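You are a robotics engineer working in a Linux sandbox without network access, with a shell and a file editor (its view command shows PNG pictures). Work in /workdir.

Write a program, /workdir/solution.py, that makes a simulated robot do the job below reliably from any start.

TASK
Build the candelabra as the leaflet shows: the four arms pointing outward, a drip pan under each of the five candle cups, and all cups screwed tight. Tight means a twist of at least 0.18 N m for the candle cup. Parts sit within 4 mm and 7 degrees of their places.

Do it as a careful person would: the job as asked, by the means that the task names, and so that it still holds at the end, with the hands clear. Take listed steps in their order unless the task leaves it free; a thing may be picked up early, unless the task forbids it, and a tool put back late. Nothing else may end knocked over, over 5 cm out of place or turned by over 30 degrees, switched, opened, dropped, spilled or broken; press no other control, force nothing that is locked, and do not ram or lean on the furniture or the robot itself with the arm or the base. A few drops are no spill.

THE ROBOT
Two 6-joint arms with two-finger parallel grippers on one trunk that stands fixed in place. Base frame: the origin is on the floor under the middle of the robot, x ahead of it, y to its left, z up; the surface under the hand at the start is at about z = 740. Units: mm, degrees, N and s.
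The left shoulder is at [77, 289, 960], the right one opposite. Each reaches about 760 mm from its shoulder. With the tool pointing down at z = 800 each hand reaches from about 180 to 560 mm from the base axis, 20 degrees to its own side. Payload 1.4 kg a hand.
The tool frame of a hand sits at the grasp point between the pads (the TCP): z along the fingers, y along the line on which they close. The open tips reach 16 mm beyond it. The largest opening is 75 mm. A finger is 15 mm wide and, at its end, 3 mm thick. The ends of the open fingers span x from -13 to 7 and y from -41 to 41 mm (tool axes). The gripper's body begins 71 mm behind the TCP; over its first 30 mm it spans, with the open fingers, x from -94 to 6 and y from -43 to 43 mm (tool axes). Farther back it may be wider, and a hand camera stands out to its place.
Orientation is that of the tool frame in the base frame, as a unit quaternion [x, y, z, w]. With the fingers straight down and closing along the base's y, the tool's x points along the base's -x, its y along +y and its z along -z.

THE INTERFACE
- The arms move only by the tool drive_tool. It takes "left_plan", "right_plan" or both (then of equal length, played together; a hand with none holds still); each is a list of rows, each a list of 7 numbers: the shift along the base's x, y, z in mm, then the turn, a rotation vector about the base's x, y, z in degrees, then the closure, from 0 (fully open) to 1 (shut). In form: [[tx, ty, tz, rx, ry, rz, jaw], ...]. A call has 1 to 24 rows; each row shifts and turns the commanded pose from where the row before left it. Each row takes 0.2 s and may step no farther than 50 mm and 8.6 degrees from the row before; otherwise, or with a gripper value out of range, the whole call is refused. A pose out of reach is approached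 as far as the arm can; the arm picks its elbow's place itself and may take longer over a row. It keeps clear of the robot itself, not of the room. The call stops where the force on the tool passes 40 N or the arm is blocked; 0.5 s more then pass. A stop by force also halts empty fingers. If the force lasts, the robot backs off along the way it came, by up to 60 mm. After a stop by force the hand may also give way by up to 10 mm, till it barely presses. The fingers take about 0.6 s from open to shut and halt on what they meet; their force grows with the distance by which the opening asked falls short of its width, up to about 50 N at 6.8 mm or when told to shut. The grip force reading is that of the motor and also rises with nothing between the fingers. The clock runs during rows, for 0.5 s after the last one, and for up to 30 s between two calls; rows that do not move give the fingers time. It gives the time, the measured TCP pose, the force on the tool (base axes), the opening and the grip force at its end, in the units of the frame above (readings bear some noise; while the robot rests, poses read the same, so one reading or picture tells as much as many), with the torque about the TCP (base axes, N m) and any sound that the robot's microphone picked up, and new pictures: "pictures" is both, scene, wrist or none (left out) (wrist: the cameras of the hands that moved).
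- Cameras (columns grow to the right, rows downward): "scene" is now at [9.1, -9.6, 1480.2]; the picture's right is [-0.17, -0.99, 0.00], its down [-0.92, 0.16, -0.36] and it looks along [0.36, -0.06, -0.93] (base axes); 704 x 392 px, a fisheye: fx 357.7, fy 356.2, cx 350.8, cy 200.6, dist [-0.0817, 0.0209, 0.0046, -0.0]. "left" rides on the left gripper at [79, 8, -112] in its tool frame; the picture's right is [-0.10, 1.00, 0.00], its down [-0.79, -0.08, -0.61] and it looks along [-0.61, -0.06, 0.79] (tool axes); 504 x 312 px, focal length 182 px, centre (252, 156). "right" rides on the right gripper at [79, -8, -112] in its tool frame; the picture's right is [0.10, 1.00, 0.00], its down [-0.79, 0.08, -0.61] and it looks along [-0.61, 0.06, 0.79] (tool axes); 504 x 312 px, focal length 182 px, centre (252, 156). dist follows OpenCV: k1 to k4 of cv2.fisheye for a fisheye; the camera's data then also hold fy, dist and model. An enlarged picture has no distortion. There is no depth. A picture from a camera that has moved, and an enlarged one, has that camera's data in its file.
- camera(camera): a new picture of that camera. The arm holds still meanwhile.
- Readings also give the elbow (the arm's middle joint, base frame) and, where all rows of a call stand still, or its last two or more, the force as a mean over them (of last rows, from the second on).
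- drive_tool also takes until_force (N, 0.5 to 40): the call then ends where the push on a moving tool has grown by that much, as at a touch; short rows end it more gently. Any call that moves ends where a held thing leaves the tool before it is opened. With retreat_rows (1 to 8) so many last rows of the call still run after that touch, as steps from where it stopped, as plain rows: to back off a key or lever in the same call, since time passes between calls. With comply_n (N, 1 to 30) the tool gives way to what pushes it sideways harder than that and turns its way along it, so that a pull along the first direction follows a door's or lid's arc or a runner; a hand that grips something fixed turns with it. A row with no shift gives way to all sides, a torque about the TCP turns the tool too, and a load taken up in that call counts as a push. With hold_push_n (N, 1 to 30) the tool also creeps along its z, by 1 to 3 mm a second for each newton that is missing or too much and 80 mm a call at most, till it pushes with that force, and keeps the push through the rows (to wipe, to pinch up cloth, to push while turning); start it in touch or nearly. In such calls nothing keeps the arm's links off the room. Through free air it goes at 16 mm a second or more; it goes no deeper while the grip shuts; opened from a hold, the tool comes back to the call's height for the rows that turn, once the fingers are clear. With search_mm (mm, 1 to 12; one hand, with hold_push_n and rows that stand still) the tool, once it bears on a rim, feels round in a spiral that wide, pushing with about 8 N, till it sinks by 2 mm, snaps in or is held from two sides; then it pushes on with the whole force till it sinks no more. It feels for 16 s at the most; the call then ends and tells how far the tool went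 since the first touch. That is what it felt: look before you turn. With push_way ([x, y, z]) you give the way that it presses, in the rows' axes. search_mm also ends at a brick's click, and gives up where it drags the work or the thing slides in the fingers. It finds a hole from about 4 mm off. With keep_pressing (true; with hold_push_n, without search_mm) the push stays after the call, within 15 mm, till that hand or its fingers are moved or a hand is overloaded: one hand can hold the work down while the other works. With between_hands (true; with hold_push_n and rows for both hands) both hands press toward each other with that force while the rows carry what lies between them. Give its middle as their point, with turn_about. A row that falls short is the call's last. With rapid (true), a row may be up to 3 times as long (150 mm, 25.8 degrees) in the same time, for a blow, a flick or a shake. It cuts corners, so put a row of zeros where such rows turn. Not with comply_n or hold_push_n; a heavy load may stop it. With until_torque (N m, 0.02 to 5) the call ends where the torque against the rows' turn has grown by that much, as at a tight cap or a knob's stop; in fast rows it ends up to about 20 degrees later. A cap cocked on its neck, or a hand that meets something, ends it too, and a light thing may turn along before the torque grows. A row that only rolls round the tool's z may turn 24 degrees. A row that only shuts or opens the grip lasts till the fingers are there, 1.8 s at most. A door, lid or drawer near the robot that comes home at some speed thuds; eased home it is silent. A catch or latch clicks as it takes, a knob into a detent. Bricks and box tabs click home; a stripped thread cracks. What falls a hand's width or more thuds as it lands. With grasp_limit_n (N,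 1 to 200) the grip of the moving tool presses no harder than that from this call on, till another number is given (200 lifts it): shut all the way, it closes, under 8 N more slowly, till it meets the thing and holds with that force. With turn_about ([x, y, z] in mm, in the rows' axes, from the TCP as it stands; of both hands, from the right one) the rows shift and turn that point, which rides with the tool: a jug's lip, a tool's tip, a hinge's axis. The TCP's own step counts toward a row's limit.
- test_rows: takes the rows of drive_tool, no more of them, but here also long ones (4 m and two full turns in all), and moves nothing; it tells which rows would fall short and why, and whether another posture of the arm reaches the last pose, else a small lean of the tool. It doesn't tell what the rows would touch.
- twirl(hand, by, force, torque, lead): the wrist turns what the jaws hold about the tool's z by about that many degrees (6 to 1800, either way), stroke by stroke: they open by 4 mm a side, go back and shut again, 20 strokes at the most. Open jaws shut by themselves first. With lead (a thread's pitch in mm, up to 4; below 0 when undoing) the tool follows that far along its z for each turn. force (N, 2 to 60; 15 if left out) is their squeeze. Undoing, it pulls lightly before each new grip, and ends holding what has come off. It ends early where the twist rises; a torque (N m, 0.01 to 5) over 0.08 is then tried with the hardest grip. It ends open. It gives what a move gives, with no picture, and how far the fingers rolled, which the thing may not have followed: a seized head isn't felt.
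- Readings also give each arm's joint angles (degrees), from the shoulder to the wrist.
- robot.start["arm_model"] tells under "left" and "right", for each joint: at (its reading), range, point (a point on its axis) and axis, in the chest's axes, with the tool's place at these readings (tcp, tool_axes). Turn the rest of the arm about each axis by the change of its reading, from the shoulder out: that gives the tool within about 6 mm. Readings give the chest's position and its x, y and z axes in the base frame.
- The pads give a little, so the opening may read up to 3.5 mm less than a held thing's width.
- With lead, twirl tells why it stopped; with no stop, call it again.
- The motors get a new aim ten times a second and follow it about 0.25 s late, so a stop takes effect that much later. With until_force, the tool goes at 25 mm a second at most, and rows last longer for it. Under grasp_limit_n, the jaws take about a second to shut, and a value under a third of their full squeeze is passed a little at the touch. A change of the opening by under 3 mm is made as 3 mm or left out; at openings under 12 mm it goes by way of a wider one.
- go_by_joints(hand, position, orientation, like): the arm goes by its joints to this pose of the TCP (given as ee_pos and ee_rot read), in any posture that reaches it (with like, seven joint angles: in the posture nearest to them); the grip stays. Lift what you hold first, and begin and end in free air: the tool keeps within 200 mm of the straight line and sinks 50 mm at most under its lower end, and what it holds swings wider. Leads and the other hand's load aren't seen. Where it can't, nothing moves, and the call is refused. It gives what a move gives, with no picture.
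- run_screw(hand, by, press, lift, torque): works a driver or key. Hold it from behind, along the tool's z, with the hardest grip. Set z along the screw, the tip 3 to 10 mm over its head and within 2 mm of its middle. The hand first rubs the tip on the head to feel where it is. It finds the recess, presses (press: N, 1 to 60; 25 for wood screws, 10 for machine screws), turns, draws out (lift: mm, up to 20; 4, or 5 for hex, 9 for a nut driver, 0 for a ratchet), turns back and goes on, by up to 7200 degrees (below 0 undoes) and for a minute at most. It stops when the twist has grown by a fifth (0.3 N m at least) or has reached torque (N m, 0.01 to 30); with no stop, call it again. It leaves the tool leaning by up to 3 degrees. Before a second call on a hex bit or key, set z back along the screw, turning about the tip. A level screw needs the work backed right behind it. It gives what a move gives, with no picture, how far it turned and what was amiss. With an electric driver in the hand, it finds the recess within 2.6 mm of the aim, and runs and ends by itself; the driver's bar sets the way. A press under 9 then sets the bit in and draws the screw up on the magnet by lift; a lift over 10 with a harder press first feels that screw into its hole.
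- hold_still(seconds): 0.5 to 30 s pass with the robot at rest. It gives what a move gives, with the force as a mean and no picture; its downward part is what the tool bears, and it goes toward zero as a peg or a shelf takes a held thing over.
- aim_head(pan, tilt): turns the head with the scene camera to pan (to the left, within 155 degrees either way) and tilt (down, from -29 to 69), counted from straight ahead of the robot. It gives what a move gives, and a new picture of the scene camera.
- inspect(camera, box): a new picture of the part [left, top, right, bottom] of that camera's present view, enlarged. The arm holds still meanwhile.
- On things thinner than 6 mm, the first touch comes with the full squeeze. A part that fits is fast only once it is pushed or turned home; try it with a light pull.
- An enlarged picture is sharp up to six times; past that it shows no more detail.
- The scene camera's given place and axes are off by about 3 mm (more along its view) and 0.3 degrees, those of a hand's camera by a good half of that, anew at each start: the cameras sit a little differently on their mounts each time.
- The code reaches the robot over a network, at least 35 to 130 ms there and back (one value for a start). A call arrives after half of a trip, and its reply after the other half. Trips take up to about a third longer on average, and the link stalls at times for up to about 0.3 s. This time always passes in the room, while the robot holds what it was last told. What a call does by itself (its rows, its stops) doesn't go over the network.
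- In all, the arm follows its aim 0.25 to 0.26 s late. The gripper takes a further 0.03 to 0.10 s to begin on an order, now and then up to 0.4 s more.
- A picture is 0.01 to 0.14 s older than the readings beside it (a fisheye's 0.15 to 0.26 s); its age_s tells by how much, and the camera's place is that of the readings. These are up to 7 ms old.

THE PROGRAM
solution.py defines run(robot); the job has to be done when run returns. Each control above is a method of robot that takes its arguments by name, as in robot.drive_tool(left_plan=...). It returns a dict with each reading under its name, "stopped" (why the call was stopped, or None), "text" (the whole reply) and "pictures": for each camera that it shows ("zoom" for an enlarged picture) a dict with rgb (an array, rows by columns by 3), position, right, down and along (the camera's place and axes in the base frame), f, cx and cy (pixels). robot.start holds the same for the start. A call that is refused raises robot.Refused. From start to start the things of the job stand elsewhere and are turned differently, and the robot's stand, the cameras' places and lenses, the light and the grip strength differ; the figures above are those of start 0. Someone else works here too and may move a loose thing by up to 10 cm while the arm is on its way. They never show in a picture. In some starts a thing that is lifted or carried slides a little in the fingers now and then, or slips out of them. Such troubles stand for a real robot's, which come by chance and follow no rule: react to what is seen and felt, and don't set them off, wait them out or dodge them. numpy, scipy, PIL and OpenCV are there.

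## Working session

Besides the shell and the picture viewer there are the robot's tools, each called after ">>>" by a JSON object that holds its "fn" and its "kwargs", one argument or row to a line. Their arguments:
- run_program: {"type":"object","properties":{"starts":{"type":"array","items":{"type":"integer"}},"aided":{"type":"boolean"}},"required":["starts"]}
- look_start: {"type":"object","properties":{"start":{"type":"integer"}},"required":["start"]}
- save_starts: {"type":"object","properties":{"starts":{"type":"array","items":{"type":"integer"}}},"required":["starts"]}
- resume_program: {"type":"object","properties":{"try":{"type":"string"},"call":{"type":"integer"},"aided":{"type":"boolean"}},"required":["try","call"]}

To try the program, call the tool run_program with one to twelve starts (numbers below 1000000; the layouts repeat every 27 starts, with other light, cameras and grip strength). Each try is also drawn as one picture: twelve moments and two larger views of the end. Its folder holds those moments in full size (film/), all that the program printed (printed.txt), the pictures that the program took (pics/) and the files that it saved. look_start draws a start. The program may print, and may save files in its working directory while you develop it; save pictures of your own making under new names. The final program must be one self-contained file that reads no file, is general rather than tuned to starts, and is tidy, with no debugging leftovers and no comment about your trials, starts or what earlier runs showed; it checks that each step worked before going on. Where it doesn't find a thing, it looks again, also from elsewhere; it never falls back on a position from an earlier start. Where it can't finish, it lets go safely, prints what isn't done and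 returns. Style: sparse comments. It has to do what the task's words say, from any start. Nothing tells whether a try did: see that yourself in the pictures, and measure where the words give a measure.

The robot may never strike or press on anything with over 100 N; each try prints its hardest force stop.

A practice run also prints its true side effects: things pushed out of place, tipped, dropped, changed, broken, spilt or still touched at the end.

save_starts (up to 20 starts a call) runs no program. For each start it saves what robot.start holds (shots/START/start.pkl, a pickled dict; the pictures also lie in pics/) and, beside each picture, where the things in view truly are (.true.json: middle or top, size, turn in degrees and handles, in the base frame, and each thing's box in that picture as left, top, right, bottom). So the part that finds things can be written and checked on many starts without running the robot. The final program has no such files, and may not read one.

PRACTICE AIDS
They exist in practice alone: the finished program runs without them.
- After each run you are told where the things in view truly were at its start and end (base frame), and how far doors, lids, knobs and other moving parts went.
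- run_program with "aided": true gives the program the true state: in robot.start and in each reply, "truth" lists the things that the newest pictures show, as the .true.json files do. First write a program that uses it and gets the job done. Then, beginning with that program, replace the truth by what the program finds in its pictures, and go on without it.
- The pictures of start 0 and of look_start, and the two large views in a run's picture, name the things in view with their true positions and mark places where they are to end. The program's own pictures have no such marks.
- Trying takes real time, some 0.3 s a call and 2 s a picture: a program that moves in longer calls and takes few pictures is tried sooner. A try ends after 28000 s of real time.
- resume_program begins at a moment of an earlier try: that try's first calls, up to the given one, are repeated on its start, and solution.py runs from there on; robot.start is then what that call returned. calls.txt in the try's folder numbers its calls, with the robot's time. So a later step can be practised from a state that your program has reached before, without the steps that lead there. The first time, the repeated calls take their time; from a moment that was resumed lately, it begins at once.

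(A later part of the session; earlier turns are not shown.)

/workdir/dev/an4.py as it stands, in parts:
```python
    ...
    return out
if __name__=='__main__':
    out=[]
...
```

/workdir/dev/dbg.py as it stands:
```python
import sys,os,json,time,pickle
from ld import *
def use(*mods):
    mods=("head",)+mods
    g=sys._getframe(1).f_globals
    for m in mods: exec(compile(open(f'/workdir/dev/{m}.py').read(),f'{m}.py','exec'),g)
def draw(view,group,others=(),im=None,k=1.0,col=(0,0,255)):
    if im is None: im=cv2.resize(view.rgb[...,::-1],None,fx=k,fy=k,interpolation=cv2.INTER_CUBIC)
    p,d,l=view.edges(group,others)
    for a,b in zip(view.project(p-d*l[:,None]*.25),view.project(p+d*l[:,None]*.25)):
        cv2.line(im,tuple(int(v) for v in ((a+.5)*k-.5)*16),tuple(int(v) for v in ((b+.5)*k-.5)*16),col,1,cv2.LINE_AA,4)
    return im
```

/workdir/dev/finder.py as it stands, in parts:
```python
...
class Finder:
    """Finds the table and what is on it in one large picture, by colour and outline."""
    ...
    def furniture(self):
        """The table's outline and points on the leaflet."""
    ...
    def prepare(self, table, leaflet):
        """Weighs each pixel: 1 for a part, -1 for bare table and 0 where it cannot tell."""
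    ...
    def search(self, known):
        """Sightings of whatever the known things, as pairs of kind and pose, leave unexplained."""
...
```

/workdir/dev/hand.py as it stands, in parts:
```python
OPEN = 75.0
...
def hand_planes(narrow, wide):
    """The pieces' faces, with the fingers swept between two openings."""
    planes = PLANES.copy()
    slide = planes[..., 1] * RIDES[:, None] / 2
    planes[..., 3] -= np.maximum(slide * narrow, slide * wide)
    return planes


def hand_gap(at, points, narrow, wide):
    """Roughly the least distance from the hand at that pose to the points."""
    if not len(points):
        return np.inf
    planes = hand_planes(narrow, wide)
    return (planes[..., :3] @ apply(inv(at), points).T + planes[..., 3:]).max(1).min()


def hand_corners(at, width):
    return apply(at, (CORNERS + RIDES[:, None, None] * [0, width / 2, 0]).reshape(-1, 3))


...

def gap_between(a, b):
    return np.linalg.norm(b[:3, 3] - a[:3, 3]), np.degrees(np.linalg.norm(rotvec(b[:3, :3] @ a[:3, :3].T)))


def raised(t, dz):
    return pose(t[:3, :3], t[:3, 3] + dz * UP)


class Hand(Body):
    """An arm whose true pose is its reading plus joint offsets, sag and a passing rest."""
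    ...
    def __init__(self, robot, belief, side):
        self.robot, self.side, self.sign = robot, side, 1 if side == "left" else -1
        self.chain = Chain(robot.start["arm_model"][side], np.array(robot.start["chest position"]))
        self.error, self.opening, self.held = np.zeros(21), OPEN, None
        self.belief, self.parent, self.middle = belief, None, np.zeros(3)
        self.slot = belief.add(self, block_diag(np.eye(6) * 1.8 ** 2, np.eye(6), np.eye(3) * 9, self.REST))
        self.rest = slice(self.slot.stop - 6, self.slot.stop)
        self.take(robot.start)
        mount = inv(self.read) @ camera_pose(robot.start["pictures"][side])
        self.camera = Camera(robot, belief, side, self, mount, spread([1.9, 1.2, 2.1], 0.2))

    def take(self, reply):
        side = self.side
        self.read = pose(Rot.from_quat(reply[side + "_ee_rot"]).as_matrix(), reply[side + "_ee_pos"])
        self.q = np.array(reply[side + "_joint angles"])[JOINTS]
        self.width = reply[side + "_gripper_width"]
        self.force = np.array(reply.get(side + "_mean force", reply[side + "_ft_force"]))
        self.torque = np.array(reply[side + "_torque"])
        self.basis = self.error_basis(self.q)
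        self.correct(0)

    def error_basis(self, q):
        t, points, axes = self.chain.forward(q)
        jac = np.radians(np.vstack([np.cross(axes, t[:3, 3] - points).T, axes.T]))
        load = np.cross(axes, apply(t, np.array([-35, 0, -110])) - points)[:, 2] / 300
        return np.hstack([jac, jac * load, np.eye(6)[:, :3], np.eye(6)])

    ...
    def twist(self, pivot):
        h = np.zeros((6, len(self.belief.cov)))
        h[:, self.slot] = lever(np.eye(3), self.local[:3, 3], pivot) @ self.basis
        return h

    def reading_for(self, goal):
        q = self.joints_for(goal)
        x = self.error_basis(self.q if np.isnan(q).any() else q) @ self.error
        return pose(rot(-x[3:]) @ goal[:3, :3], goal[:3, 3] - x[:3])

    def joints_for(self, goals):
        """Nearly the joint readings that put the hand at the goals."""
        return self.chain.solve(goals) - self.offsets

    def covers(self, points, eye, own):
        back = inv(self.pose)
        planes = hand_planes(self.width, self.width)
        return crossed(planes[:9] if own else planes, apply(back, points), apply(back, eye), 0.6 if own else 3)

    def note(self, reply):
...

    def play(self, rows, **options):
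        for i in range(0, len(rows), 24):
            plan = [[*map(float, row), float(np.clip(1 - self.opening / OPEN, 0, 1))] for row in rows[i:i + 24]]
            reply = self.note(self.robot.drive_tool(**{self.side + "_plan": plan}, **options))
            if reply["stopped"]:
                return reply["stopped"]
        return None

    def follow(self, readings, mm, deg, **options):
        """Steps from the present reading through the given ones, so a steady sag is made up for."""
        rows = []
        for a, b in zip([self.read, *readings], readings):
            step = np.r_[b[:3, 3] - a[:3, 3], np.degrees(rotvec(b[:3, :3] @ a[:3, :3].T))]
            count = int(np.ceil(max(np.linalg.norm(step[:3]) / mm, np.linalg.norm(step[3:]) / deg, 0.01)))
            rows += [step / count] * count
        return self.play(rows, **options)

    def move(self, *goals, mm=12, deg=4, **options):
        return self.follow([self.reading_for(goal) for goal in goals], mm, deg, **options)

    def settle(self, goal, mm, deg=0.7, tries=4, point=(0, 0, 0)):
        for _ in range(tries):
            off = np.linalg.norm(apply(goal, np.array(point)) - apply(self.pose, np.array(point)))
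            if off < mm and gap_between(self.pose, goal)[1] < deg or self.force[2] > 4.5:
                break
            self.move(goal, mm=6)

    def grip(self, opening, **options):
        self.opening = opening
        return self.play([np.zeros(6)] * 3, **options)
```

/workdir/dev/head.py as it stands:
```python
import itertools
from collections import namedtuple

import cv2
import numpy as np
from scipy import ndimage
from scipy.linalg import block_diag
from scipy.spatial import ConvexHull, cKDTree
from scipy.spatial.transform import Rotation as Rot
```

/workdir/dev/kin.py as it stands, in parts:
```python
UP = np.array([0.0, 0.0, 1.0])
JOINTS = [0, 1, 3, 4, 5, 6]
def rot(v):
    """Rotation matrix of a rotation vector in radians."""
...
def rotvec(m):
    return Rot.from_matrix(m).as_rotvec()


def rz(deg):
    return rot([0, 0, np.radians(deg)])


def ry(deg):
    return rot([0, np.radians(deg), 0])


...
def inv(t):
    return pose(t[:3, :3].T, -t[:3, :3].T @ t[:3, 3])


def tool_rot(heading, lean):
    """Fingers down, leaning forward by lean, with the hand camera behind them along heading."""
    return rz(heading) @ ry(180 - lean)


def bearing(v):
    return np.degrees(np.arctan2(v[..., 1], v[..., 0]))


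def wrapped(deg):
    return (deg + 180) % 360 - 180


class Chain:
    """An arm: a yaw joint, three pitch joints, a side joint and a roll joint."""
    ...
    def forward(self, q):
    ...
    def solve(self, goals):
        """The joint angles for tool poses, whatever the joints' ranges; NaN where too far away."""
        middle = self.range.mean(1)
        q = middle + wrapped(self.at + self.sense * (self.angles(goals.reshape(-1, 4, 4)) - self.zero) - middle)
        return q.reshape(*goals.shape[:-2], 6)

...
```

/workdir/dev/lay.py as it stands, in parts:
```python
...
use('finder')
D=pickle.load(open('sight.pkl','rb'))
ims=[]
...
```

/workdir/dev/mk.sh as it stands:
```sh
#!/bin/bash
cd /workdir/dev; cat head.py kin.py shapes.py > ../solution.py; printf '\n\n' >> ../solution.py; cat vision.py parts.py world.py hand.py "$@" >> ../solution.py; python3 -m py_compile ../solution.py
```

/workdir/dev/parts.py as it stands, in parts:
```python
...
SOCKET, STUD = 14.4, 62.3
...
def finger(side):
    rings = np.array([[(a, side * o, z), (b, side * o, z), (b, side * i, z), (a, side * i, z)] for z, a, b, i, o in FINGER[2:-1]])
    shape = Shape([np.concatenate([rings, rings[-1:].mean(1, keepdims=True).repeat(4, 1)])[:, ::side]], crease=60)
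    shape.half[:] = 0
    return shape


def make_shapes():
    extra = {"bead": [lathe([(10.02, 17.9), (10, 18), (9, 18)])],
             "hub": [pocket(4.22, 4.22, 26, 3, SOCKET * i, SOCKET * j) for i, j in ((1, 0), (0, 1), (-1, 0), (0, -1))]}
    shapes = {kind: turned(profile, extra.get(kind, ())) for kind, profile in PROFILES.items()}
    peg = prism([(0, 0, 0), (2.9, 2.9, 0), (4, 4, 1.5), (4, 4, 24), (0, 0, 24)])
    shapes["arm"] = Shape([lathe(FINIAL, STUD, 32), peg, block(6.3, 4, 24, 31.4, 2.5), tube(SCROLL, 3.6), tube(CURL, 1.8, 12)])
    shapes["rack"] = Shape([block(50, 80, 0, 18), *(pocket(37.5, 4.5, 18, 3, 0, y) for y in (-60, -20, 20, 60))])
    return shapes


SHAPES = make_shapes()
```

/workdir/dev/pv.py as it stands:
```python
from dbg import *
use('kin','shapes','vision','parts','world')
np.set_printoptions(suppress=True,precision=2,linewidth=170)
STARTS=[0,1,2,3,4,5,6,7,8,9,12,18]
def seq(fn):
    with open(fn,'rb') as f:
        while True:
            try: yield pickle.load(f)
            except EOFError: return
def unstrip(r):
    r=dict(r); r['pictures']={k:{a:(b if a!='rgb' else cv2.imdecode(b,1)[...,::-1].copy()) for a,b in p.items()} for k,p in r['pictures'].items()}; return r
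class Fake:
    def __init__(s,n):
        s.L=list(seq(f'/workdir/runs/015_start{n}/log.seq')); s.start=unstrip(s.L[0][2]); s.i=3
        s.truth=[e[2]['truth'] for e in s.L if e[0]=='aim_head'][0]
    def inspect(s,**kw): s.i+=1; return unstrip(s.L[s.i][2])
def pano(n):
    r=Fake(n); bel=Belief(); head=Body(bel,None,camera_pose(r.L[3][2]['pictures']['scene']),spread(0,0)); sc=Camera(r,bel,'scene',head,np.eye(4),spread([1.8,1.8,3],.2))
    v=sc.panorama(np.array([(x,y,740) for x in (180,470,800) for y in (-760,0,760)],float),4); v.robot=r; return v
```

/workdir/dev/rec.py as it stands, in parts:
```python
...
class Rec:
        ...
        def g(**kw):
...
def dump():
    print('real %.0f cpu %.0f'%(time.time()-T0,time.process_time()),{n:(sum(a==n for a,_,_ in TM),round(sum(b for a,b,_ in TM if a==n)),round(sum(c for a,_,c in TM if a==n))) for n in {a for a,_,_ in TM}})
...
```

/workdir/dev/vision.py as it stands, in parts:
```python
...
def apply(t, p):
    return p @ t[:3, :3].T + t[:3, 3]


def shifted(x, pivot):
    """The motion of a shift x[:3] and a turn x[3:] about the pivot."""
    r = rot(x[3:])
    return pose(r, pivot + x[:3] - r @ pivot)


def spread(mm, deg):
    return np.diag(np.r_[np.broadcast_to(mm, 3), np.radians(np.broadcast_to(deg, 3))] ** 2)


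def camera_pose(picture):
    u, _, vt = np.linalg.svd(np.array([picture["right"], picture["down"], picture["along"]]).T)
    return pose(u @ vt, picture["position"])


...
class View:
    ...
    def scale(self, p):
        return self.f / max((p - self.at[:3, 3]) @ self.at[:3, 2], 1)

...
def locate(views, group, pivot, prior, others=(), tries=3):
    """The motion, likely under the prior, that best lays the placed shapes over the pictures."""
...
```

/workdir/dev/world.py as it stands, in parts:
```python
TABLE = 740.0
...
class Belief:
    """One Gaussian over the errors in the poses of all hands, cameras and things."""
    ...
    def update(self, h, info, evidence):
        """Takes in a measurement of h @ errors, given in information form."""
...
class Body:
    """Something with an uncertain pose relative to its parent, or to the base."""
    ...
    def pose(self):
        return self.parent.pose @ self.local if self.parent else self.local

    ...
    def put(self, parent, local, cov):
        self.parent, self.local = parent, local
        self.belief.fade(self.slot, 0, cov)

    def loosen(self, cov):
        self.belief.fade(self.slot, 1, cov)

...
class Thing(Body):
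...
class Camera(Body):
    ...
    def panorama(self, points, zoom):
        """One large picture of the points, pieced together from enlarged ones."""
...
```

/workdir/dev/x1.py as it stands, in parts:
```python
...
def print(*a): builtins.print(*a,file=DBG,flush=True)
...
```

View /tmp/a2.png

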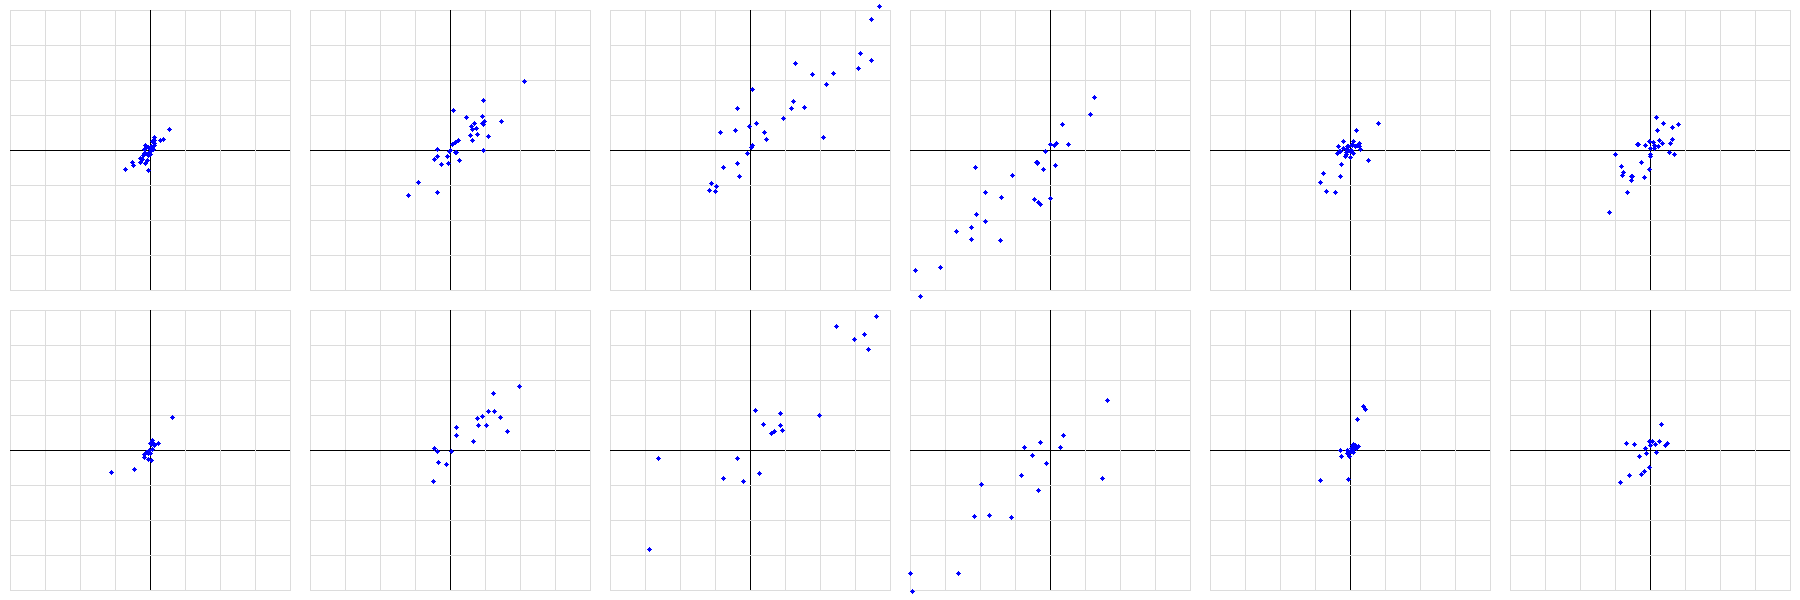

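```bash
cd /workdir/dev; cat > an10.py <<'E'
from pv import *
use('hand')
L=[(a,b,{k:v for k,v in c.items() if k!='pictures'}) for a,b,c in seq('/workdir/runs/%s/log.seq'%sys.argv[1])]
st=L[0][2]
side='left'
ch=Chain(st['arm_model'][side],np.array(st['chest position']))
P=lambda r:pose(Rot.from_quat(r[side+'_ee_rot']).as_matrix(),r[side+'_ee_pos'])
cmd=P(st); q0=ch.solve(cmd); c0=q0; k=0
for i,(n,kw,r) in enumerate(L[1:]):
    if n!='drive_tool' or side+'_plan' not in kw: continue
    for row in kw[side+'_plan']: cmd=pose(rot(np.radians(row[3:6]))@cmd[:3,:3],cmd[:3,3]+row[:3])
    if r['stopped']: cmd=P(r)
    q=ch.solve(P(r)); c=ch.solve(cmd); k+=1
    if k<48: print(i,len(kw[side+'_plan']),np.round(c-c0,1),'lag',c-q,(cmd-P(r))[:3,3].round(1),r[side+'_ft_force'])
    q0,c0=q,c
E
python3 an10.py 012_start0
```

```text
2 1 [ 0.  -0.2 -2.   2.2  0.   0. ] lag [ 0.07 -0.09  0.01  0.25  0.11  0.09] [-0.9  0.6  0.2] [0.3, -0.4, -0.7]
5 24 [-54.3 -18.2  17.   30.5 -35.  -82.7] lag [-0.04 -0.43  0.69 -0.24  0.01 -0.11] [-2.  -0.1 -1.4] [1.4, 0.3, 0.5]
6 4 [ -9.1  -3.    2.8   5.1  -5.9 -13.8] lag [-0.38  0.09  0.18  0.27 -0.27 -0.87] [-0.8  0.4 -0.6] [-0.1, 0.2, -1.0]
37 24 [  6.3  13.1   0.8 -16.2  27.4  83.1] lag [-0.13 -0.08  0.4  -0.51  0.19 -0.02] [-0.2  1.  -1.6] [0.1, -0.3, 0.1]
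38 24 [  6.4  13.7   0.6 -15.6  27.7  82.6] lag [-0.09 -0.07  0.53 -0.55  0.19  0.1 ] [-1.   0.9 -1.7] [-1.2, 1.3, 0.3]
39 5 [ 1.3  2.9  0.  -3.2  5.7 17.2] lag [ 0.09 -0.13  0.43 -0.44  0.17  0.26] [-0.5  0.  -0.9] [-1.1, 0.6, 0.5]
41 6 [ -1.9   8.9   3.6 -13.3   0.   -1.3] lag [-0.15  0.17  0.25 -0.55  0.04 -0.24] [-0.4  0.9 -1.6] [-0.1, 0.1, 1.7]
43 1 [-0.4  1.1 -0.6 -0.2 -0.1 -0.4] lag [-0.22  0.26  0.18 -0.55 -0.19 -0.42] [-0.3  0.6 -1.9] [-0.8, -0.2, 0.0]
44 3 [0. 0. 0. 0. 0. 0.] lag [-0.18  0.15  0.21 -0.39 -0.1  -0.37] [-0.8  0.6 -1.4] [-0.3, 0.0, -0.7]
45 6 [ 2.3 -9.1 -4.4 14.4  0.   2.5] lag [ 0.06 -0.13  0.2  -0.18 -0.03 -0.14] [-0.3 -0.4 -0.1] [0.4, 0.2, -1.7]
47 22 [ 48.1  16.9 -47.6  11.1 -16.4 -74.5] lag [ 0.07 -0.16  0.28 -0.34 -0.09 -0.15] [-0.3 -0.7  0.1] [-2.5, 1.6, -1.7]
50 5 [-0.3  0.3  5.4 -6.2 -0.3 -0.1] lag [-0.07 -0.28  0.92 -1.05 -0.44 -0.23] [-0.2 -0.5 -1.7] [1.1, -0.5, 0.5]
51 1 [-0.1 -0.1  0.6 -0.7 -0.3 -0.1] lag [-0.09 -0.2   0.33 -0.46 -0.18  0.09] [ 0.5 -0.3  0.2] [2.4, -1.9, -0.7]
52 1 [-0.   0.1 -0.6  0.6  0.3  0.3] lag [ 0.18 -0.23  0.33 -0.38  0.24  0.08] [-0.4 -0.8  0.3] [-0.7, 1.1, -2.0]
53 1 [ 0.3 -0.  -0.   0.1  0.4 -0. ] lag [ 0.16 -0.06 -0.   -0.08  0.27 -0.06] [-0.  -0.6  0.5] [0.8, 0.0, -0.6]
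57 1 [ 0.2  0.5 -0.2  0.2  0.1  0.4] lag [ 0.21  0.03  0.21 -0.26  0.37  0.35] [-0.6 -0.7 -1.1] [-0.3, 0.3, -0.9]
58 1 [ 0.   0.1  0.2 -0.2  0.1  0.4] lag [ 0.25  0.16  0.18 -0.24  0.41  0.4 ] [-0.8 -0.8 -2. ] [1.2, -0.5, -0.1]
59 1 [ 0.   0.1 -0.   0.   0.   0. ] lag [ 0.17  0.16  0.2  -0.31  0.36  0.35] [-0.3 -0.6 -2. ] [0.5, 0.1, 0.2]
60 1 [-0.1 -0.   0.  -0.1 -0.  -0.1] lag [ 0.15  0.17  0.19 -0.36  0.32  0.22] [-0.  -0.6 -2.1] [0.6, -0.2, -0.5]
61 2 [-0.   0.2  0.8 -1.1 -0.  -0.1] lag [ 0.2  -0.06  0.37 -0.5   0.27  0.29] [-0.5 -1.1 -1. ] [-0.3, 0.1, 0.5]
62 2 [ 0.1  0.   1.1 -1.3 -0.   0.1] lag [ 0.2  -0.09  0.52 -0.67  0.25  0.3 ] [-0.5 -1.  -1.5] [-0.2, 0.0, 0.6]
63 2 [ 0.   0.5  1.5 -2.1 -0.   0. ] lag [ 0.18 -0.32  0.9  -1.02  0.18  0.29] [-0.7 -0.9 -1.3] [-1.0, 0.4, -0.7]
64 2 [-0.   0.4  1.7 -2.3 -0.1  0. ] lag [ 0.15 -0.25  1.36 -1.44  0.2   0.27] [-1.1 -0.1 -3.8] [0.0, -0.2, 3.5]
65 1 [-0.   0.1  0.5 -0.4  0.  -0. ] lag [ 0.19 -0.11  1.32 -1.33  0.19  0.33] [-1.8 -0.  -4.7] [0.8, -0.8, 8.4]
67 3 [0. 0. 0. 0. 0. 0.] lag [ 0.19 -0.13  0.98 -0.97  0.19  0.33] [-1.5 -0.2 -3.1] [-1.0, 1.6, 1.8]
68 5 [-0.  -2.4 -7.6 10.  -0.  -0. ] lag [ 0.27 -0.39  0.48 -0.2   0.21  0.4 ] [-2.  -0.7  0.7] [-0.4, 0.6, -0.4]
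70 24 [-20.8  13.1  -9.3   9.5  15.   57.2] lag [-0.03 -0.38  1.13 -0.68  0.03  0.19] [-1.6  1.  -1.9] [0.0, 0.6, 1.0]
71 1 [ 0.   0.3  3.1 -3.4  0.   0. ] lag [-0.01 -0.29  1.03 -0.65  0.05  0.26] [-1.6  0.9 -2.1] [1.3, -1.1, -0.8]
72 1 [-0.2  0.6 -0.2 -0.2  0.  -0.5] lag [-0.03  0.07  0.25 -0.06  0.02 -0.16] [-1.2  0.8 -1.7] [0.8, 0.2, 0.6]
74 6 [-1.3  6.6  1.8 -8.2 -0.1 -1.3] lag [ 0.11 -0.13  0.81 -0.66  0.   -0.17] [-1.8 -0.2 -2.2] [-0.3, -0.1, 1.3]
76 1 [ 0.1  0.7 -0.4 -0.2  0.1  0.1] lag [ 0.12  0.2   0.15 -0.17  0.04 -0.12] [-1.1 -0.4 -2.2] [-0.5, -0.2, 0.1]
77 3 [0. 0. 0. 0. 0. 0.] lag [ 0.12  0.28  0.02 -0.01  0.14  0.05] [-1.1 -0.2 -2.3] [-0.7, -0.1, 1.7]
78 6 [ 1.4 -6.1 -3.3  9.9  0.2  1.5] lag [ 0.19 -0.15  0.16 -0.03  0.35  0.06] [-0.5 -0.4  0.6] [1.1, 0.2, -1.5]
80 12 [ 18.2 -15.    4.5  22.2   1.8  31.5] lag [ 0.13 -0.29  0.54 -0.07  0.14  0.37] [-1.5  0.7 -0.2] [1.7, -2.2, -0.6]
83 5 [ 0.1 -0.4  6.2 -5.9 -0.2  0.9] lag [ 0.11 -0.44  0.98 -0.58 -0.02  0.47] [-1.6  0.3 -1.2] [0.7, -0.3, -0.3]
84 1 [-0.  -0.2  0.5 -0.5 -0.2  0.1] lag [ 0.06 -0.62  1.02 -0.76 -0.15  0.08] [-1.2  0.  -0.2] [0.7, -0.9, -2.3]
85 1 [-0.1 -0.2  0.  -0.2 -0.1 -0.4] lag [ 0.19 -0.71  0.99 -0.76  0.1   0.02] [-1.2 -0.3  0.6] [0.6, -0.4, -2.0]
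89 1 [-0.1  0.5 -0.2 -0.1 -0.4 -0.3] lag [ 0.24 -0.23  0.5  -0.12  0.05  0.31] [-2.  -0.2 -0.5] [0.0, -0.2, -0.8]
90 1 [ 0.   0.5 -0.5  0.6 -0.1  0.3] lag [ 0.18 -0.14  0.6  -0.22  0.06  0.49] [-1.7  0.2 -1.5] [1.2, -2.6, -0.7]
91 1 [-0.1  0.1  0.1 -0.1  0.   0.2] lag [ 0.17 -0.03  0.32 -0.04  0.09  0.3 ] [-1.4  0.1 -1.1] [0.1, 1.0, -1.1]
92 2 [-0.   0.3  0.6 -0.9  0.  -0.2] lag [ 0.23  0.15  0.26 -0.35  0.06  0.03] [-0.9 -1.1 -2.2] [-2.3, 1.9, -0.9]
93 2 [ 0.1  0.3  0.6 -1.1 -0.  -0.3] lag [ 0.16  0.12  0.25 -0.2  -0.02  0.21] [-1.1 -0.6 -1.9] [0.7, 0.1, -0.8]
94 2 [-0.1  0.5  1.6 -1.9 -0.1  0.2] lag [ 0.03  0.1   0.46 -0.4  -0.14  0.31] [-0.9 -0.  -2.7] [0.3, 0.6, -0.6]
95 2 [-0.1  0.5  1.5 -2.  -0.1  0.1] lag [ 0.06  0.1   0.83 -0.97 -0.17  0.01] [-1.  -0.4 -4.3] [0.8, -1.0, 7.3]
97 3 [0. 0. 0. 0. 0. 0.] lag [ 0.02  0.09  0.49 -0.64 -0.16 -0.04] [-0.5 -0.4 -2.8] [-0.3, 1.0, 0.2]
98 5 [-0.  -2.2 -8.  10.2 -0.   0. ] lag [ 0.11 -0.43  0.75 -0.44 -0.23  0.14] [-1.7 -0.4 -0.3] [-2.1, 1.0, -0.5]
100 24 [-23.2 -18.7  16.4   1.6 -24.2 -79.5] lag [ 0.01 -0.55  0.86 -0.16 -0.04 -0.22] [-3.   1.  -0.4] [2.7, -1.0, 0.6]
```

```bash
cd /workdir/dev; df -h /workdir | tail -1; du -sh ../runs; cp hand.py old/hand2.py; python3 - <<'E'
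s=open('hand.py').read()
a=s.index('def hand_gap'); b=s.index('def hand_corners')
s=s[:a]+'''def hand_gaps(points, narrow, wide):
    """Roughly how far points in tool axes are from the hand, with more allowed for away from the tips."""
    planes = hand_planes(narrow, wide)
    return (planes[..., :3] @ points.T + planes[..., 3:]).max(1).min(0) + 0.03 * np.minimum(points[:, 2], 0)


def hand_gap(at, points, narrow, wide, most=8):
    points = apply(inv(at), points)
    near = (np.abs(points - [-2, 0, -142]) < np.array([104, max(56, wide / 2 + 28), 160]) + most).all(1)
    return hand_gaps(points[near], narrow, wide).min(initial=most)


def hand_shell():
    """Points a little outside the open hand."""
    grid = np.mgrid[-130:130:14, -98:99:14, -300:50:14].reshape(3, -1).T
    return grid[np.abs(hand_gaps(grid, 0, OPEN) - 8) < 7]


SHELL = hand_shell()


'''+s[b:]
s=s.replace('''def raised(t, dz):
    return pose(t[:3, :3], t[:3, 3] + dz * UP)
''','''def row_between(a, b):
    return np.r_[b[:3, 3] - a[:3, 3], np.degrees(rotvec(b[:3, :3] @ a[:3, :3].T))]


def moved(t, shift):
    t = t.copy()
    t[..., :3, 3] += shift
    return t


def raised(t, dz):
    return moved(t, dz * UP)
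''')
s=s.replace('''def gap_between(a, b):
    return np.linalg.norm(b[:3, 3] - a[:3, 3]), np.degrees(np.linalg.norm(rotvec(b[:3, :3] @ a[:3, :3].T)))


''','').replace('''def moved(t, shift):''','''def gap_between(a, b):
    return np.linalg.norm(row_between(a, b).reshape(2, 3), axis=1)


def moved(t, shift):''')
s=s.replace('''        self.error, self.opening, self.held = np.zeros(21), OPEN, None
''','''        self.error, self.strain, self.opening, self.held, self.grasped = np.zeros(21), np.zeros(3), OPEN, None, 0
''')
s=s.replace('''        self.force = np.array(reply.get(side + "_mean force", reply[side + "_ft_force"]))
        self.torque = np.array(reply[side + "_torque"])
''','''        self.force, self.torque = np.array(reply[side + "_ft_force"]), np.array(reply[side + "_torque"])
''')
a=s.index('    def play(')
s=s[:a]+'''    def play(self, rows, **options):
        """Plays rows, each with an opening if it has seven numbers; tells why it was stopped."""
        for i in range(0, len(rows), 24):
            plan, before = [], self.read[:3, 3]
            for row in rows[i:i + 24]:
                self.opening = row[6] if len(row) > 6 else self.opening
                plan.append([*map(float, row[:6]), float(np.clip(1 - self.opening / OPEN, 0, 1))])
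            reply = self.note(self.robot.drive_tool(**{self.side + "_plan": plan}, **options))
            if reply["stopped"]:
                self.strain = np.zeros(3)
                return reply["stopped"]
            self.strain = self.strain + np.sum(plan, 0)[:3] + before - self.read[:3, 3]
        return None

    def follow(self, readings, mm, deg, **options):
        """Steps from the present reading through the given ones, so a steady sag is made up for."""
        rows = []
        for a, b in zip([self.read, *readings], readings):
            count = int(np.ceil(max(*gap_between(a, b) / [mm, deg], 0.01)))
            rows += [row_between(a, b) / count] * count
        return self.play(rows, **options)

    def move(self, *goals, mm=12, deg=4, **options):
        return self.follow([self.reading_for(goal) for goal in goals], mm, deg, **options)

    def settle(self, goal, mm, deg=0.7, point=np.zeros(3)):
        """Corrects the pose till the point, in tool axes, is that near its place."""
        strain = self.strain
        for _ in range(4):
            near = np.linalg.norm((apply(goal, point) - apply(self.pose, point)) * [1, 1, 0.6]) < mm
            if near and gap_between(self.pose, goal)[1] < deg or np.linalg.norm(self.strain - strain) > 5:
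                break
            self.move(goal, mm=8)

    def relax(self, strain):
        """Takes back the part of the command that only pressed."""
        self.move(moved(self.pose, strain - self.strain))

    def lower(self, depth, push=3.5):
        """Goes down by the depth, or till the load rests on something with that push."""
        bottom, strain, bias = self.pose[2, 3] - depth, self.strain, self.force[2]
        if depth > 12:
            self.move(raised(self.pose, 7 - depth), mm=5, until_force=push + 6)
        while self.pose[2, 3] > bottom + 0.7:
            lag = (strain - self.strain)[2]
            if lag > 4 + push or lag > 1.5 and self.force[2] - bias > push:
                return self.relax(strain - [0, 0, 1])
            if self.move(raised(self.pose, -min(2.5, self.pose[2, 3] - bottom))):
                break

    def grip(self, opening, **options):
        return self.play([np.r_[np.zeros(6), opening]] * 2, **options)
'''
open('hand.py','w').write(s)
s=open('parts.py').read()
s=s.replace('''    return shapes
''','''    shapes["rack"].cloud = np.vstack([shapes["rack"].cloud, np.mgrid[-48:49:4, -78:79:4, 18:19].reshape(3, -1).T])
    return shapes
''')
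open('parts.py','w').write(s)
E
cat > plans.py <<'E'


# Where the pads take a part: x and z on it, how far the tips go past that, its width there, and a cost.
GRIPS = {
    "foot": [(0, 112, 13, 5.6, 0), (0, 135, 13, 5.6, 3), (0, 160, 13, 5.6, 8)],
    "stem": [(0, 18, 10, 30.4, 0)], "bead": [(0, 11, 7, 35, 0)], "hub": [(0, 15, 10, 46.3, 0)],
    "neck": [(0, 16.5, 7, 22.2, 0)], "pan": [(0, 12, 7.5, 48, 0)], "cup": [(0, 25, 12, 29, 0)],
    "arm": [(32, 15, 9, 7.2, 0.5), (26, 18, 11, 7.2, 0), (39, 14, 8, 7.2, 1.5), (21, 23, 12, 7.2, 0), (STUD, 33, 8, 16, 7)],
}
LEANS = {"foot": 38, "stem": 40, "bead": 32, "hub": 22, "arm": 22, "neck": 20, "pan": 15, "cup": 12}
TURNS = np.arange(0, 360, 10)
SPINS = np.array([pose(rz(turn), 0) for turn in TURNS])
ROD = 180.0

# A goal's ways are rows of poses that a part passes through, each beginning with its last.
Goal = namedtuple("Goal", "ways costs")
Choice = namedtuple("Choice", "cost index opening")
Plan = namedtuple("Plan", "cost hand tool width opening")


def aligned(t, axis):
    """The pose turned the least so that its z lies along the axis."""
    c = np.cross(t[:3, 2], axis)
    size = np.linalg.norm(c) + 1e-9
    return pose(rot(c / size * np.arctan2(size, t[:3, 2] @ axis)) @ t[:3, :3], t[:3, 3])


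def swung(t, about, deg):
    return about @ pose(rz(deg), 0) @ inv(about) @ t


def standoff(t, height=62):
    return moved(t, height * (UP - 0.6 * t[..., :3, 2] * [1, 1, 0]))


def grasp_pose(contact, past, across, lean):
    """The tool pose that closes along across, with the contact mid-pad and the tips that far below it."""
    c, s = np.cos(np.radians(lean)), np.sin(np.radians(lean))
    depth = (past - c - 4 * abs(s)) / (c + 0.35 * s)
    x = np.cross(UP, across) / np.linalg.norm(across[:2])
    r = np.array([x, across, np.cross(x, across)]).T @ ry(-lean)
    return pose(r, contact - r @ [1 - 0.35 * depth, 0, 15 - depth]) if depth > 2.5 else None


def grasps(thing):
    """Ways to take a thing, cheapest first: a cost, tool poses alike but for a turn about its axis, and a width."""
    t, cloud, found = thing.pose, thing.cloud, []
    standing = abs(t[2, 2]) > 0.8
    spins = t @ SPINS @ inv(t) if standing and thing.shape.round else np.eye(4)[None]
    for x, z, past, width, cost in GRIPS[thing.kind]:
        across = t[:3, int(x != STUD)] if standing or not thing.shape.round else np.cross(t[:3, 2], UP)
        across = across / np.linalg.norm(across)
        if abs(across[2]) > 0.6:
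            continue
        for side, lean, (depth, extra) in itertools.product((1, -1)[:1 + (len(spins) == 1)], range(-40, 56, 5),
                                                            ((past, 0), (6.4, 3), (4.5, 7))):
            tool = grasp_pose(apply(t, np.array([x, 0, z])), depth, side * across, lean)
            if tool is not None and lean >= -15 - 25 * (not standing) and hand_gap(tool, cloud, width, width) > -1.2:
                awkward = abs(lean - LEANS[thing.kind]) / 6 if standing else abs(lean) / 20
                found.append((cost + extra + awkward, spins @ tool, width))
    return sorted(found, key=lambda g: g[0])


def clearance(at, points, narrow, wide, most=8):
    """How far the hand would be from the points and the table; only its tips may come close to that."""
    heights = hand_corners(at, wide)[:, 2] - TABLE
    tips, body = heights[:64].min(), heights[64:].min()
    return min(hand_gap(at, points, narrow, wide, most), 3 * tips - 5, tips + 4, body - 6)


def cheapest(hand, ways, costs, points, width, loaded, bound=np.inf, spare=1.0):
    """Of the ways, each a row of tool poses, the one that best leaves room for the joints and the hand."""
    q = hand.joints_for(ways)
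    room = hand.chain.room(q).min(1)
    costs = np.where(room > 4 * spare, costs + 0.6 * np.maximum(14 - room, 0) + np.abs(q[:, 0, 5]) / 40, np.inf)
    best = Choice(bound, None, None)
    for i in np.argsort(costs):
        if costs[i] >= best.cost:
            break
        for slack in (16, 10):
            gap = slack / 2
            for at in ways[i]:
                if gap > 1.5 * spare:
                    gap = min(gap, clearance(at, points, width + slack * (not loaded), width + slack))
            if gap > 1.5 * spare and costs[i] + 48 / gap - 6 < best.cost:
                best = Choice(costs[i] + 48 / gap - 6, i, width + slack)
            if gap >= 5:
                break
    return best


class Seat:
    """A part's place on another one; it begins to go on at the height entry."""

    def __init__(self, kind, parent, place, entry):
        self.kind, self.parent, self.place, self.entry, self.thing = kind, parent, place, entry, None

    @property
    def pose(self):
        return self.parent.pose @ self.place

    def offset(self, thing):
        """How far the thing is beside and above the seat, and its tilt."""
        t = inv(self.pose) @ thing.pose
        return np.linalg.norm(t[:2, 3]), t[2, 3], np.degrees(np.arccos(min(t[2, 2], 1)))

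    def goal(self):
        ways, costs = [], []
        for turn in [0] if self.kind == "arm" else TURNS:
            t = self.pose @ pose(rz(turn), 0)
            # A part on the rod may slide the last of its way; a cup gets its first turn.
            for drop in np.arange(0, np.clip(self.entry - 30, 1, 65), 8):
                ways.append([raised(t, h) for h in np.linspace(drop, self.entry + 30, 4)]
                            + [swung(t, t, deg) for deg in (-25, -50) if self.kind == "cup"])
                # The hub's sockets lie best on the diagonals.
                costs.append(drop / 8 + (self.kind == "hub") * abs(bearing(t[:3, 0]) % 90 - 45) / 6)
        return Goal(np.array(ways), np.array(costs))
E
cat > bench.py <<'E'


AREA = np.array([(x, y, TABLE) for x in (180, 470, 800) for y in (-760, 0, 760)])
PLATFORM = np.mgrid[110:161:50, -415:416:18, 865:894:28].reshape(3, -1).T.astype(float)


class Failed(Exception):
    pass


def placed(things):
    return [(t.shape, t.pose) for t in things]


def walls(table):
    """Points over the table's far and side edges."""
    corners = cv2.boxPoints(cv2.minAreaRect(table[:, :2].astype(np.float32)))
    edges = sorted(zip(corners, np.roll(corners, 1, 0)), key=lambda e: e[0][0] + e[1][0])[1:]
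    return np.array([(*p, z) for a, b in edges for p in np.linspace(a, b, 36) for z in np.arange(TABLE, TABLE + 330, 35)])


class Bench:
    """The robot and what it knows of the table."""

    def __init__(self, robot):
        self.robot, self.belief, self.things = robot, Belief(), []
        self.hands = [Hand(robot, self.belief, side) for side in ("left", "right")]
        self.head = Body(self.belief, None, camera_pose(robot.start["pictures"]["scene"]), spread(0, 0))
        self.scene = Camera(robot, self.belief, "scene", self.head, np.eye(4), spread([2.5, 2.5, 4], 0.3))
        self.table, self.leaflet, self.fixtures, self.site = None, None, PLATFORM, np.array([345, 0, TABLE])

    def other(self, hand):
        return self.hands[hand is self.hands[0]]

    def loose(self, *kinds):
        return [t for t in self.things if not t.parent and t.kind in (kinds or GRIPS)]

    def inside(self, p):
        """How far a point is within the table's edge."""
        return cv2.pointPolygonTest(self.table[:, :2].astype(np.float32), (float(p[0]), float(p[1])), True)

    def blind(self, points, view):
        return np.any([h.covers(points, view.at[:3, 3], h.camera is view.camera) for h in self.hands], 0)

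    def picture(self, camera, points, margin):
        view = camera.view(points, margin)
        view.blind = self.blind
        return view

    def relative(self, body, other, pivot):
        h = body.twist(pivot) - other.twist(pivot)
        return h, h @ self.belief.cov @ h.T

    def match(self, view, body, group, others=(), prior=None, least=0.5):
        """Lays a body's shapes over a picture; a good fit corrects it and the camera."""
        view.at, pivot = view.camera.pose, body.centre
        h, cov = self.relative(body, view.camera, pivot)
        prior = 1.5 * cov + spread(0.4, 0.4) if prior is None else prior
        fit = locate([view], group, pivot, prior, others)
        fit.good = fit.quality > least and fit.support > 4 and fit.x @ np.linalg.solve(prior, fit.x) < 30
        if fit.good:
            sharp = np.linalg.inv(fit.cov)
            info = sharp - np.linalg.inv(prior)
            # Errors of the shape and of the edges do not average out, least of all in depth.
            trust = 1 / (1 + np.trace(info[:3, :3]) * (0.1 ** 2 + (0.3 / view.scale(pivot)) ** 2) / 2)
            depth = np.r_[pivot - view.at[:3, 3], 0, 0, 0] * 0.2 / max(shape.radius for shape, _ in group)
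            damp = trust * np.linalg.inv(np.eye(6) + trust * info @ np.outer(depth, depth))
            self.belief.update(h, damp @ info, damp @ sharp @ fit.x)
        return fit

    def see(self, view, thing, prior=None, whole=False):
        parts = [t for t in self.things if t is thing or whole and t.built]
        return self.match(view, thing, placed(parts), placed(t for t in self.things if t not in parts), prior).good

    def look(self, camera, thing, margin=10):
        return self.see(self.picture(camera, thing.cloud, margin), thing)

    def calibrate(self, hand):
        """Finds how the hand's camera sits from its view of the fingers."""
        group = [(finger(s), hand.pose @ pose(np.eye(3), [0, s * hand.width / 2, 0])) for s in (1, -1)]
        view = hand.camera.view(np.vstack([apply(t, shape.cloud) for shape, t in group]), 2)
        self.match(view, hand, group, least=0.4)

    def take_stock(self, view):
        """Checks the known things against a large picture, and adds or moves them to fit it."""
        finder = Finder(view)
        if self.table is None:
            self.table, self.leaflet = finder.furniture()
            self.fixtures = np.vstack([PLATFORM, self.leaflet, walls(self.table)])
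        finder.prepare(self.table, self.leaflet)
        unseen = [t for t in self.things if not t.parent and not self.see(view, t)]
        gone = [t for t in unseen if finder.gone(t.shape, t.pose)]
        found = finder.search([(t.kind, t.pose) for t in self.things if t not in unseen])
        racks = [s.pose for s in found if s.kind == "rack"] + [t.pose for t in self.loose("rack")]
        for kind, t, doubt, _ in sorted(found, key=lambda s: -s.rank):
            if kind == "arm" and any((np.abs(apply(inv(r) @ t, SHAPES[kind].cloud)[:, :2]) < [51, 81]).all(1).any() for r in racks):
                doubt = PROPPED
            vague = doubt + spread([30, 30, 0], 0)
            alike = [u for u in unseen if u.kind == kind]
            if sum(u.kind == kind for u in self.things) < COUNTS[kind] and not any(np.linalg.norm(u.pose[:3, 3] - t[:3, 3]) < 30 for u in alike):
                thing = Thing(self.belief, kind, t, vague)
                self.things.append(thing)
            elif alike:
                thing = min(alike, key=lambda u: np.linalg.norm(u.pose[:3, 3] - t[:3, 3]) - 100 * (u in gone))
                unseen.remove(thing)
                thing.put(None, pose(thing.pose[:3, :3], t[:3, 3]) if thing.built else t, vague)
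            else:
                continue
            if not self.match(view, thing, placed([thing]), placed(u for u in self.things if u is not thing), doubt, 0.35).good:
                thing.put(None, thing.local, doubt)
        self.things = [t for t in self.things if t.built or t not in unseen or t not in gone]

    def survey(self, pan=0):
        for hand in self.hands:
            self.travel(hand, pose(tool_rot(18 * hand.sign, 45), [240, 370 * hand.sign, TABLE + 410]))
        self.head.local = camera_pose(self.robot.aim_head(pan=pan, tilt=60)["pictures"]["scene"])
        self.take_stock(self.scene.panorama(AREA, 4))

    def post(self, hand):
        """Where an idle hand waits and watches the work."""
        return pose(tool_rot(-52 * hand.sign, 47), self.site + [-50, 255 * hand.sign, 245])

    def park(self, hand):
        if gap_between(hand.pose, self.post(hand))[0] > 20:
            hand.opening = OPEN
            self.travel(hand, self.post(hand))

    def obstacles(self, idle, skip):
        """Points on everything but one thing, with the idle hand at that pose."""
        return np.vstack([self.fixtures, apply(idle, SHELL), *(t.cloud for t in self.things if t is not skip)])

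    def lifted(self, hand, t, height):
        """Joints for a pose at that height, drawn in toward the shoulder as far as it takes."""
        inward = (hand.chain.point[0] - t[:3, 3]) * [1, 1, 0]
        for share in (0, 0.05, 0.1, 0.17, 0.25, 0.35):
            q = hand.joints_for(moved(t, share * inward + (height - t[2, 3]) * UP))
            if hand.chain.room(q) > 0:
                return q
        return None

    def travel(self, hand, goal):
        """Goes to the goal by the lowest clear way."""
        end = hand.chain.solve(hand.reading_for(goal))
        if hand.chain.room(end) < -4:
            raise Failed("a pose was out of reach")
        points, start = self.obstacles(self.other(hand).pose, hand.held), hand.pose
        tree, widths = cKDTree(points), sorted([hand.width, hand.width if hand.held else hand.opening])

        def gap(at):
            least = clearance(at, points, *widths, 24)
            if hand.held:
                load = apply(at @ hand.held.local, hand.held.shape.cloud)
                least = min(least, load[:, 2].min() - TABLE, tree.query(load, distance_upper_bound=24)[0].min())
            return least

        first, last, best = gap(start), gap(goal), (np.inf, None)
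        for height in TABLE + np.array([0, 90, 130, 180, 230, 270, 310, 350]):
            stops = [hand.q, *(self.lifted(hand, t, height) for t in (start, goal) if t[2, 3] < height - 5), end]
            stops = [q for q in stops if q is not None]
            way = [q for a, b in zip(stops, stops[1:])
                   for q in np.linspace(a, b, int(np.linalg.norm((b - a) / [4.5, 4.5, 5, 8, 8, 8])) + 2)][1:]
            readings, lack = [hand.chain.forward(q)[0] for q in way], 0
            for q, reading in zip(way, readings):
                at = shifted(hand.error_basis(q) @ hand.error, reading[:3, 3]) @ reading
                wanted = min(22, first - 3 + 0.15 * gap_between(at, start)[0], last - 3 + 0.15 * gap_between(at, goal)[0])
                lack = max(lack, wanted - gap(at))
            best = min(best, (lack, readings), key=lambda b: b[0])
            if lack <= 0:
                break
        if best[0] > 14:
            raise Failed("no way was clear")
        if hand.follow(best[1], 45, 8.4):
            raise Failed("a move was stopped")
        hand.settle(goal, 3, 1.5)

    def plan(self, thing, goals):
        """For each goal the cheapest grasp that serves both here and there."""
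        best, families = [Plan(np.inf, None, None, None, None)] * len(goals), grasps(thing)
        for hand in sorted(self.hands, key=lambda h: -h.sign * thing.centre[1]):
            others = self.obstacles(self.post(self.other(hand)), thing)
            every = np.vstack([others, thing.cloud])
            every = every[np.linalg.norm(every - thing.centre, axis=1) < 420]
            for cost, tools, width in families:
                bound = max(plan.cost for plan in best)
                start = cheapest(hand, np.stack([standoff(tools, h) for h in (0, 20, 40, 62)], 1), cost, every, width, False, bound)
                for k, goal in enumerate(goals if start.opening else ()):
                    end = cheapest(hand, goal.ways @ inv(thing.pose) @ tools[0], start.cost + goal.costs, others, width, True, best[k].cost)
                    if end.opening:
                        best[k] = Plan(end.cost, hand, tools[start.index], width, start.opening)
        return best

    def ending(self, hand, goal):
        """The best way to the goal for what the hand holds: the thing's last pose, and the opening to let go with."""
        points = self.obstacles(self.post(self.other(hand)), hand.held)
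        end = cheapest(hand, goal.ways @ inv(hand.held.local), goal.costs, points, hand.grasped, True, spare=0.1)
        if not end.opening:
            raise Failed(f"the {hand.held.kind} was badly held")
        return goal.ways[end.index, 0], end.opening

    def check_hold(self, hand):
        """Finds anew how the thing sits in the fingers."""
        thing = hand.held
        if hand.width > hand.grasped / 2:
            view = self.picture(hand.camera, thing.cloud, 12)
            for doubt in (spread(0.7, 1.5), spread([4, 1, 4], [4, 12, 4])):
                thing.loosen(doubt)
                if self.see(view, thing):
                    return
        raise Failed(f"the {thing.kind} slipped")

    def take(self, thing, plan):
        """Shuts the fingers on a thing, guided by the hand's camera."""
        hand, then = plan.hand, thing.pose

        def grasp():
            now = thing.pose
            if thing.shape.round:
                now = aligned(pose(then[:3, :3], now[:3, 3]), now[:3, 2])
            return now @ inv(then) @ plan.tool

        self.park(self.other(hand))
        hand.opening = plan.opening
        self.travel(hand, standoff(grasp()))
        for height, margin in ((18, 35), (0, 10)):
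            view = self.picture(hand.camera, thing.cloud, margin)
            if not self.see(view, thing):
                thing.loosen(spread([6, 6, 0], [0, 0, 8]))
                if not self.see(view, thing):
                    raise Failed(f"the {thing.kind} was not in its place")
            for near in self.things:
                if height and near is not thing and not near.parent and np.linalg.norm(near.centre - thing.centre) < 50 + near.shape.radius:
                    self.see(view, near)
            if clearance(grasp(), self.obstacles(self.other(hand).pose, thing), plan.opening, plan.opening) < 0:
                raise Failed(f"something was too near the {thing.kind}")
            if hand.move(standoff(grasp(), height), mm=12 if height else 6):
                raise Failed(f"the hand met something by the {thing.kind}")
        hand.settle(grasp(), 1.2, 1)
        local = inv(hand.pose) @ thing.pose
        hand.grip(0, grasp_limit_n=200)
        if not -4.5 < hand.width - plan.width < 3:
            hand.grip(plan.opening)
            raise Failed(f"the fingers missed the {thing.kind}")
        thing.put(hand, local, spread([1.2, 1, 1.2], [1.5, 3, 1.5]))
        hand.held, hand.grasped = thing, plan.width

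    def pick(self, thing, plan):
        self.take(thing, plan)
        plan.hand.move(raised(plan.hand.pose, 14), standoff(plan.hand.pose))
        self.check_hold(plan.hand)

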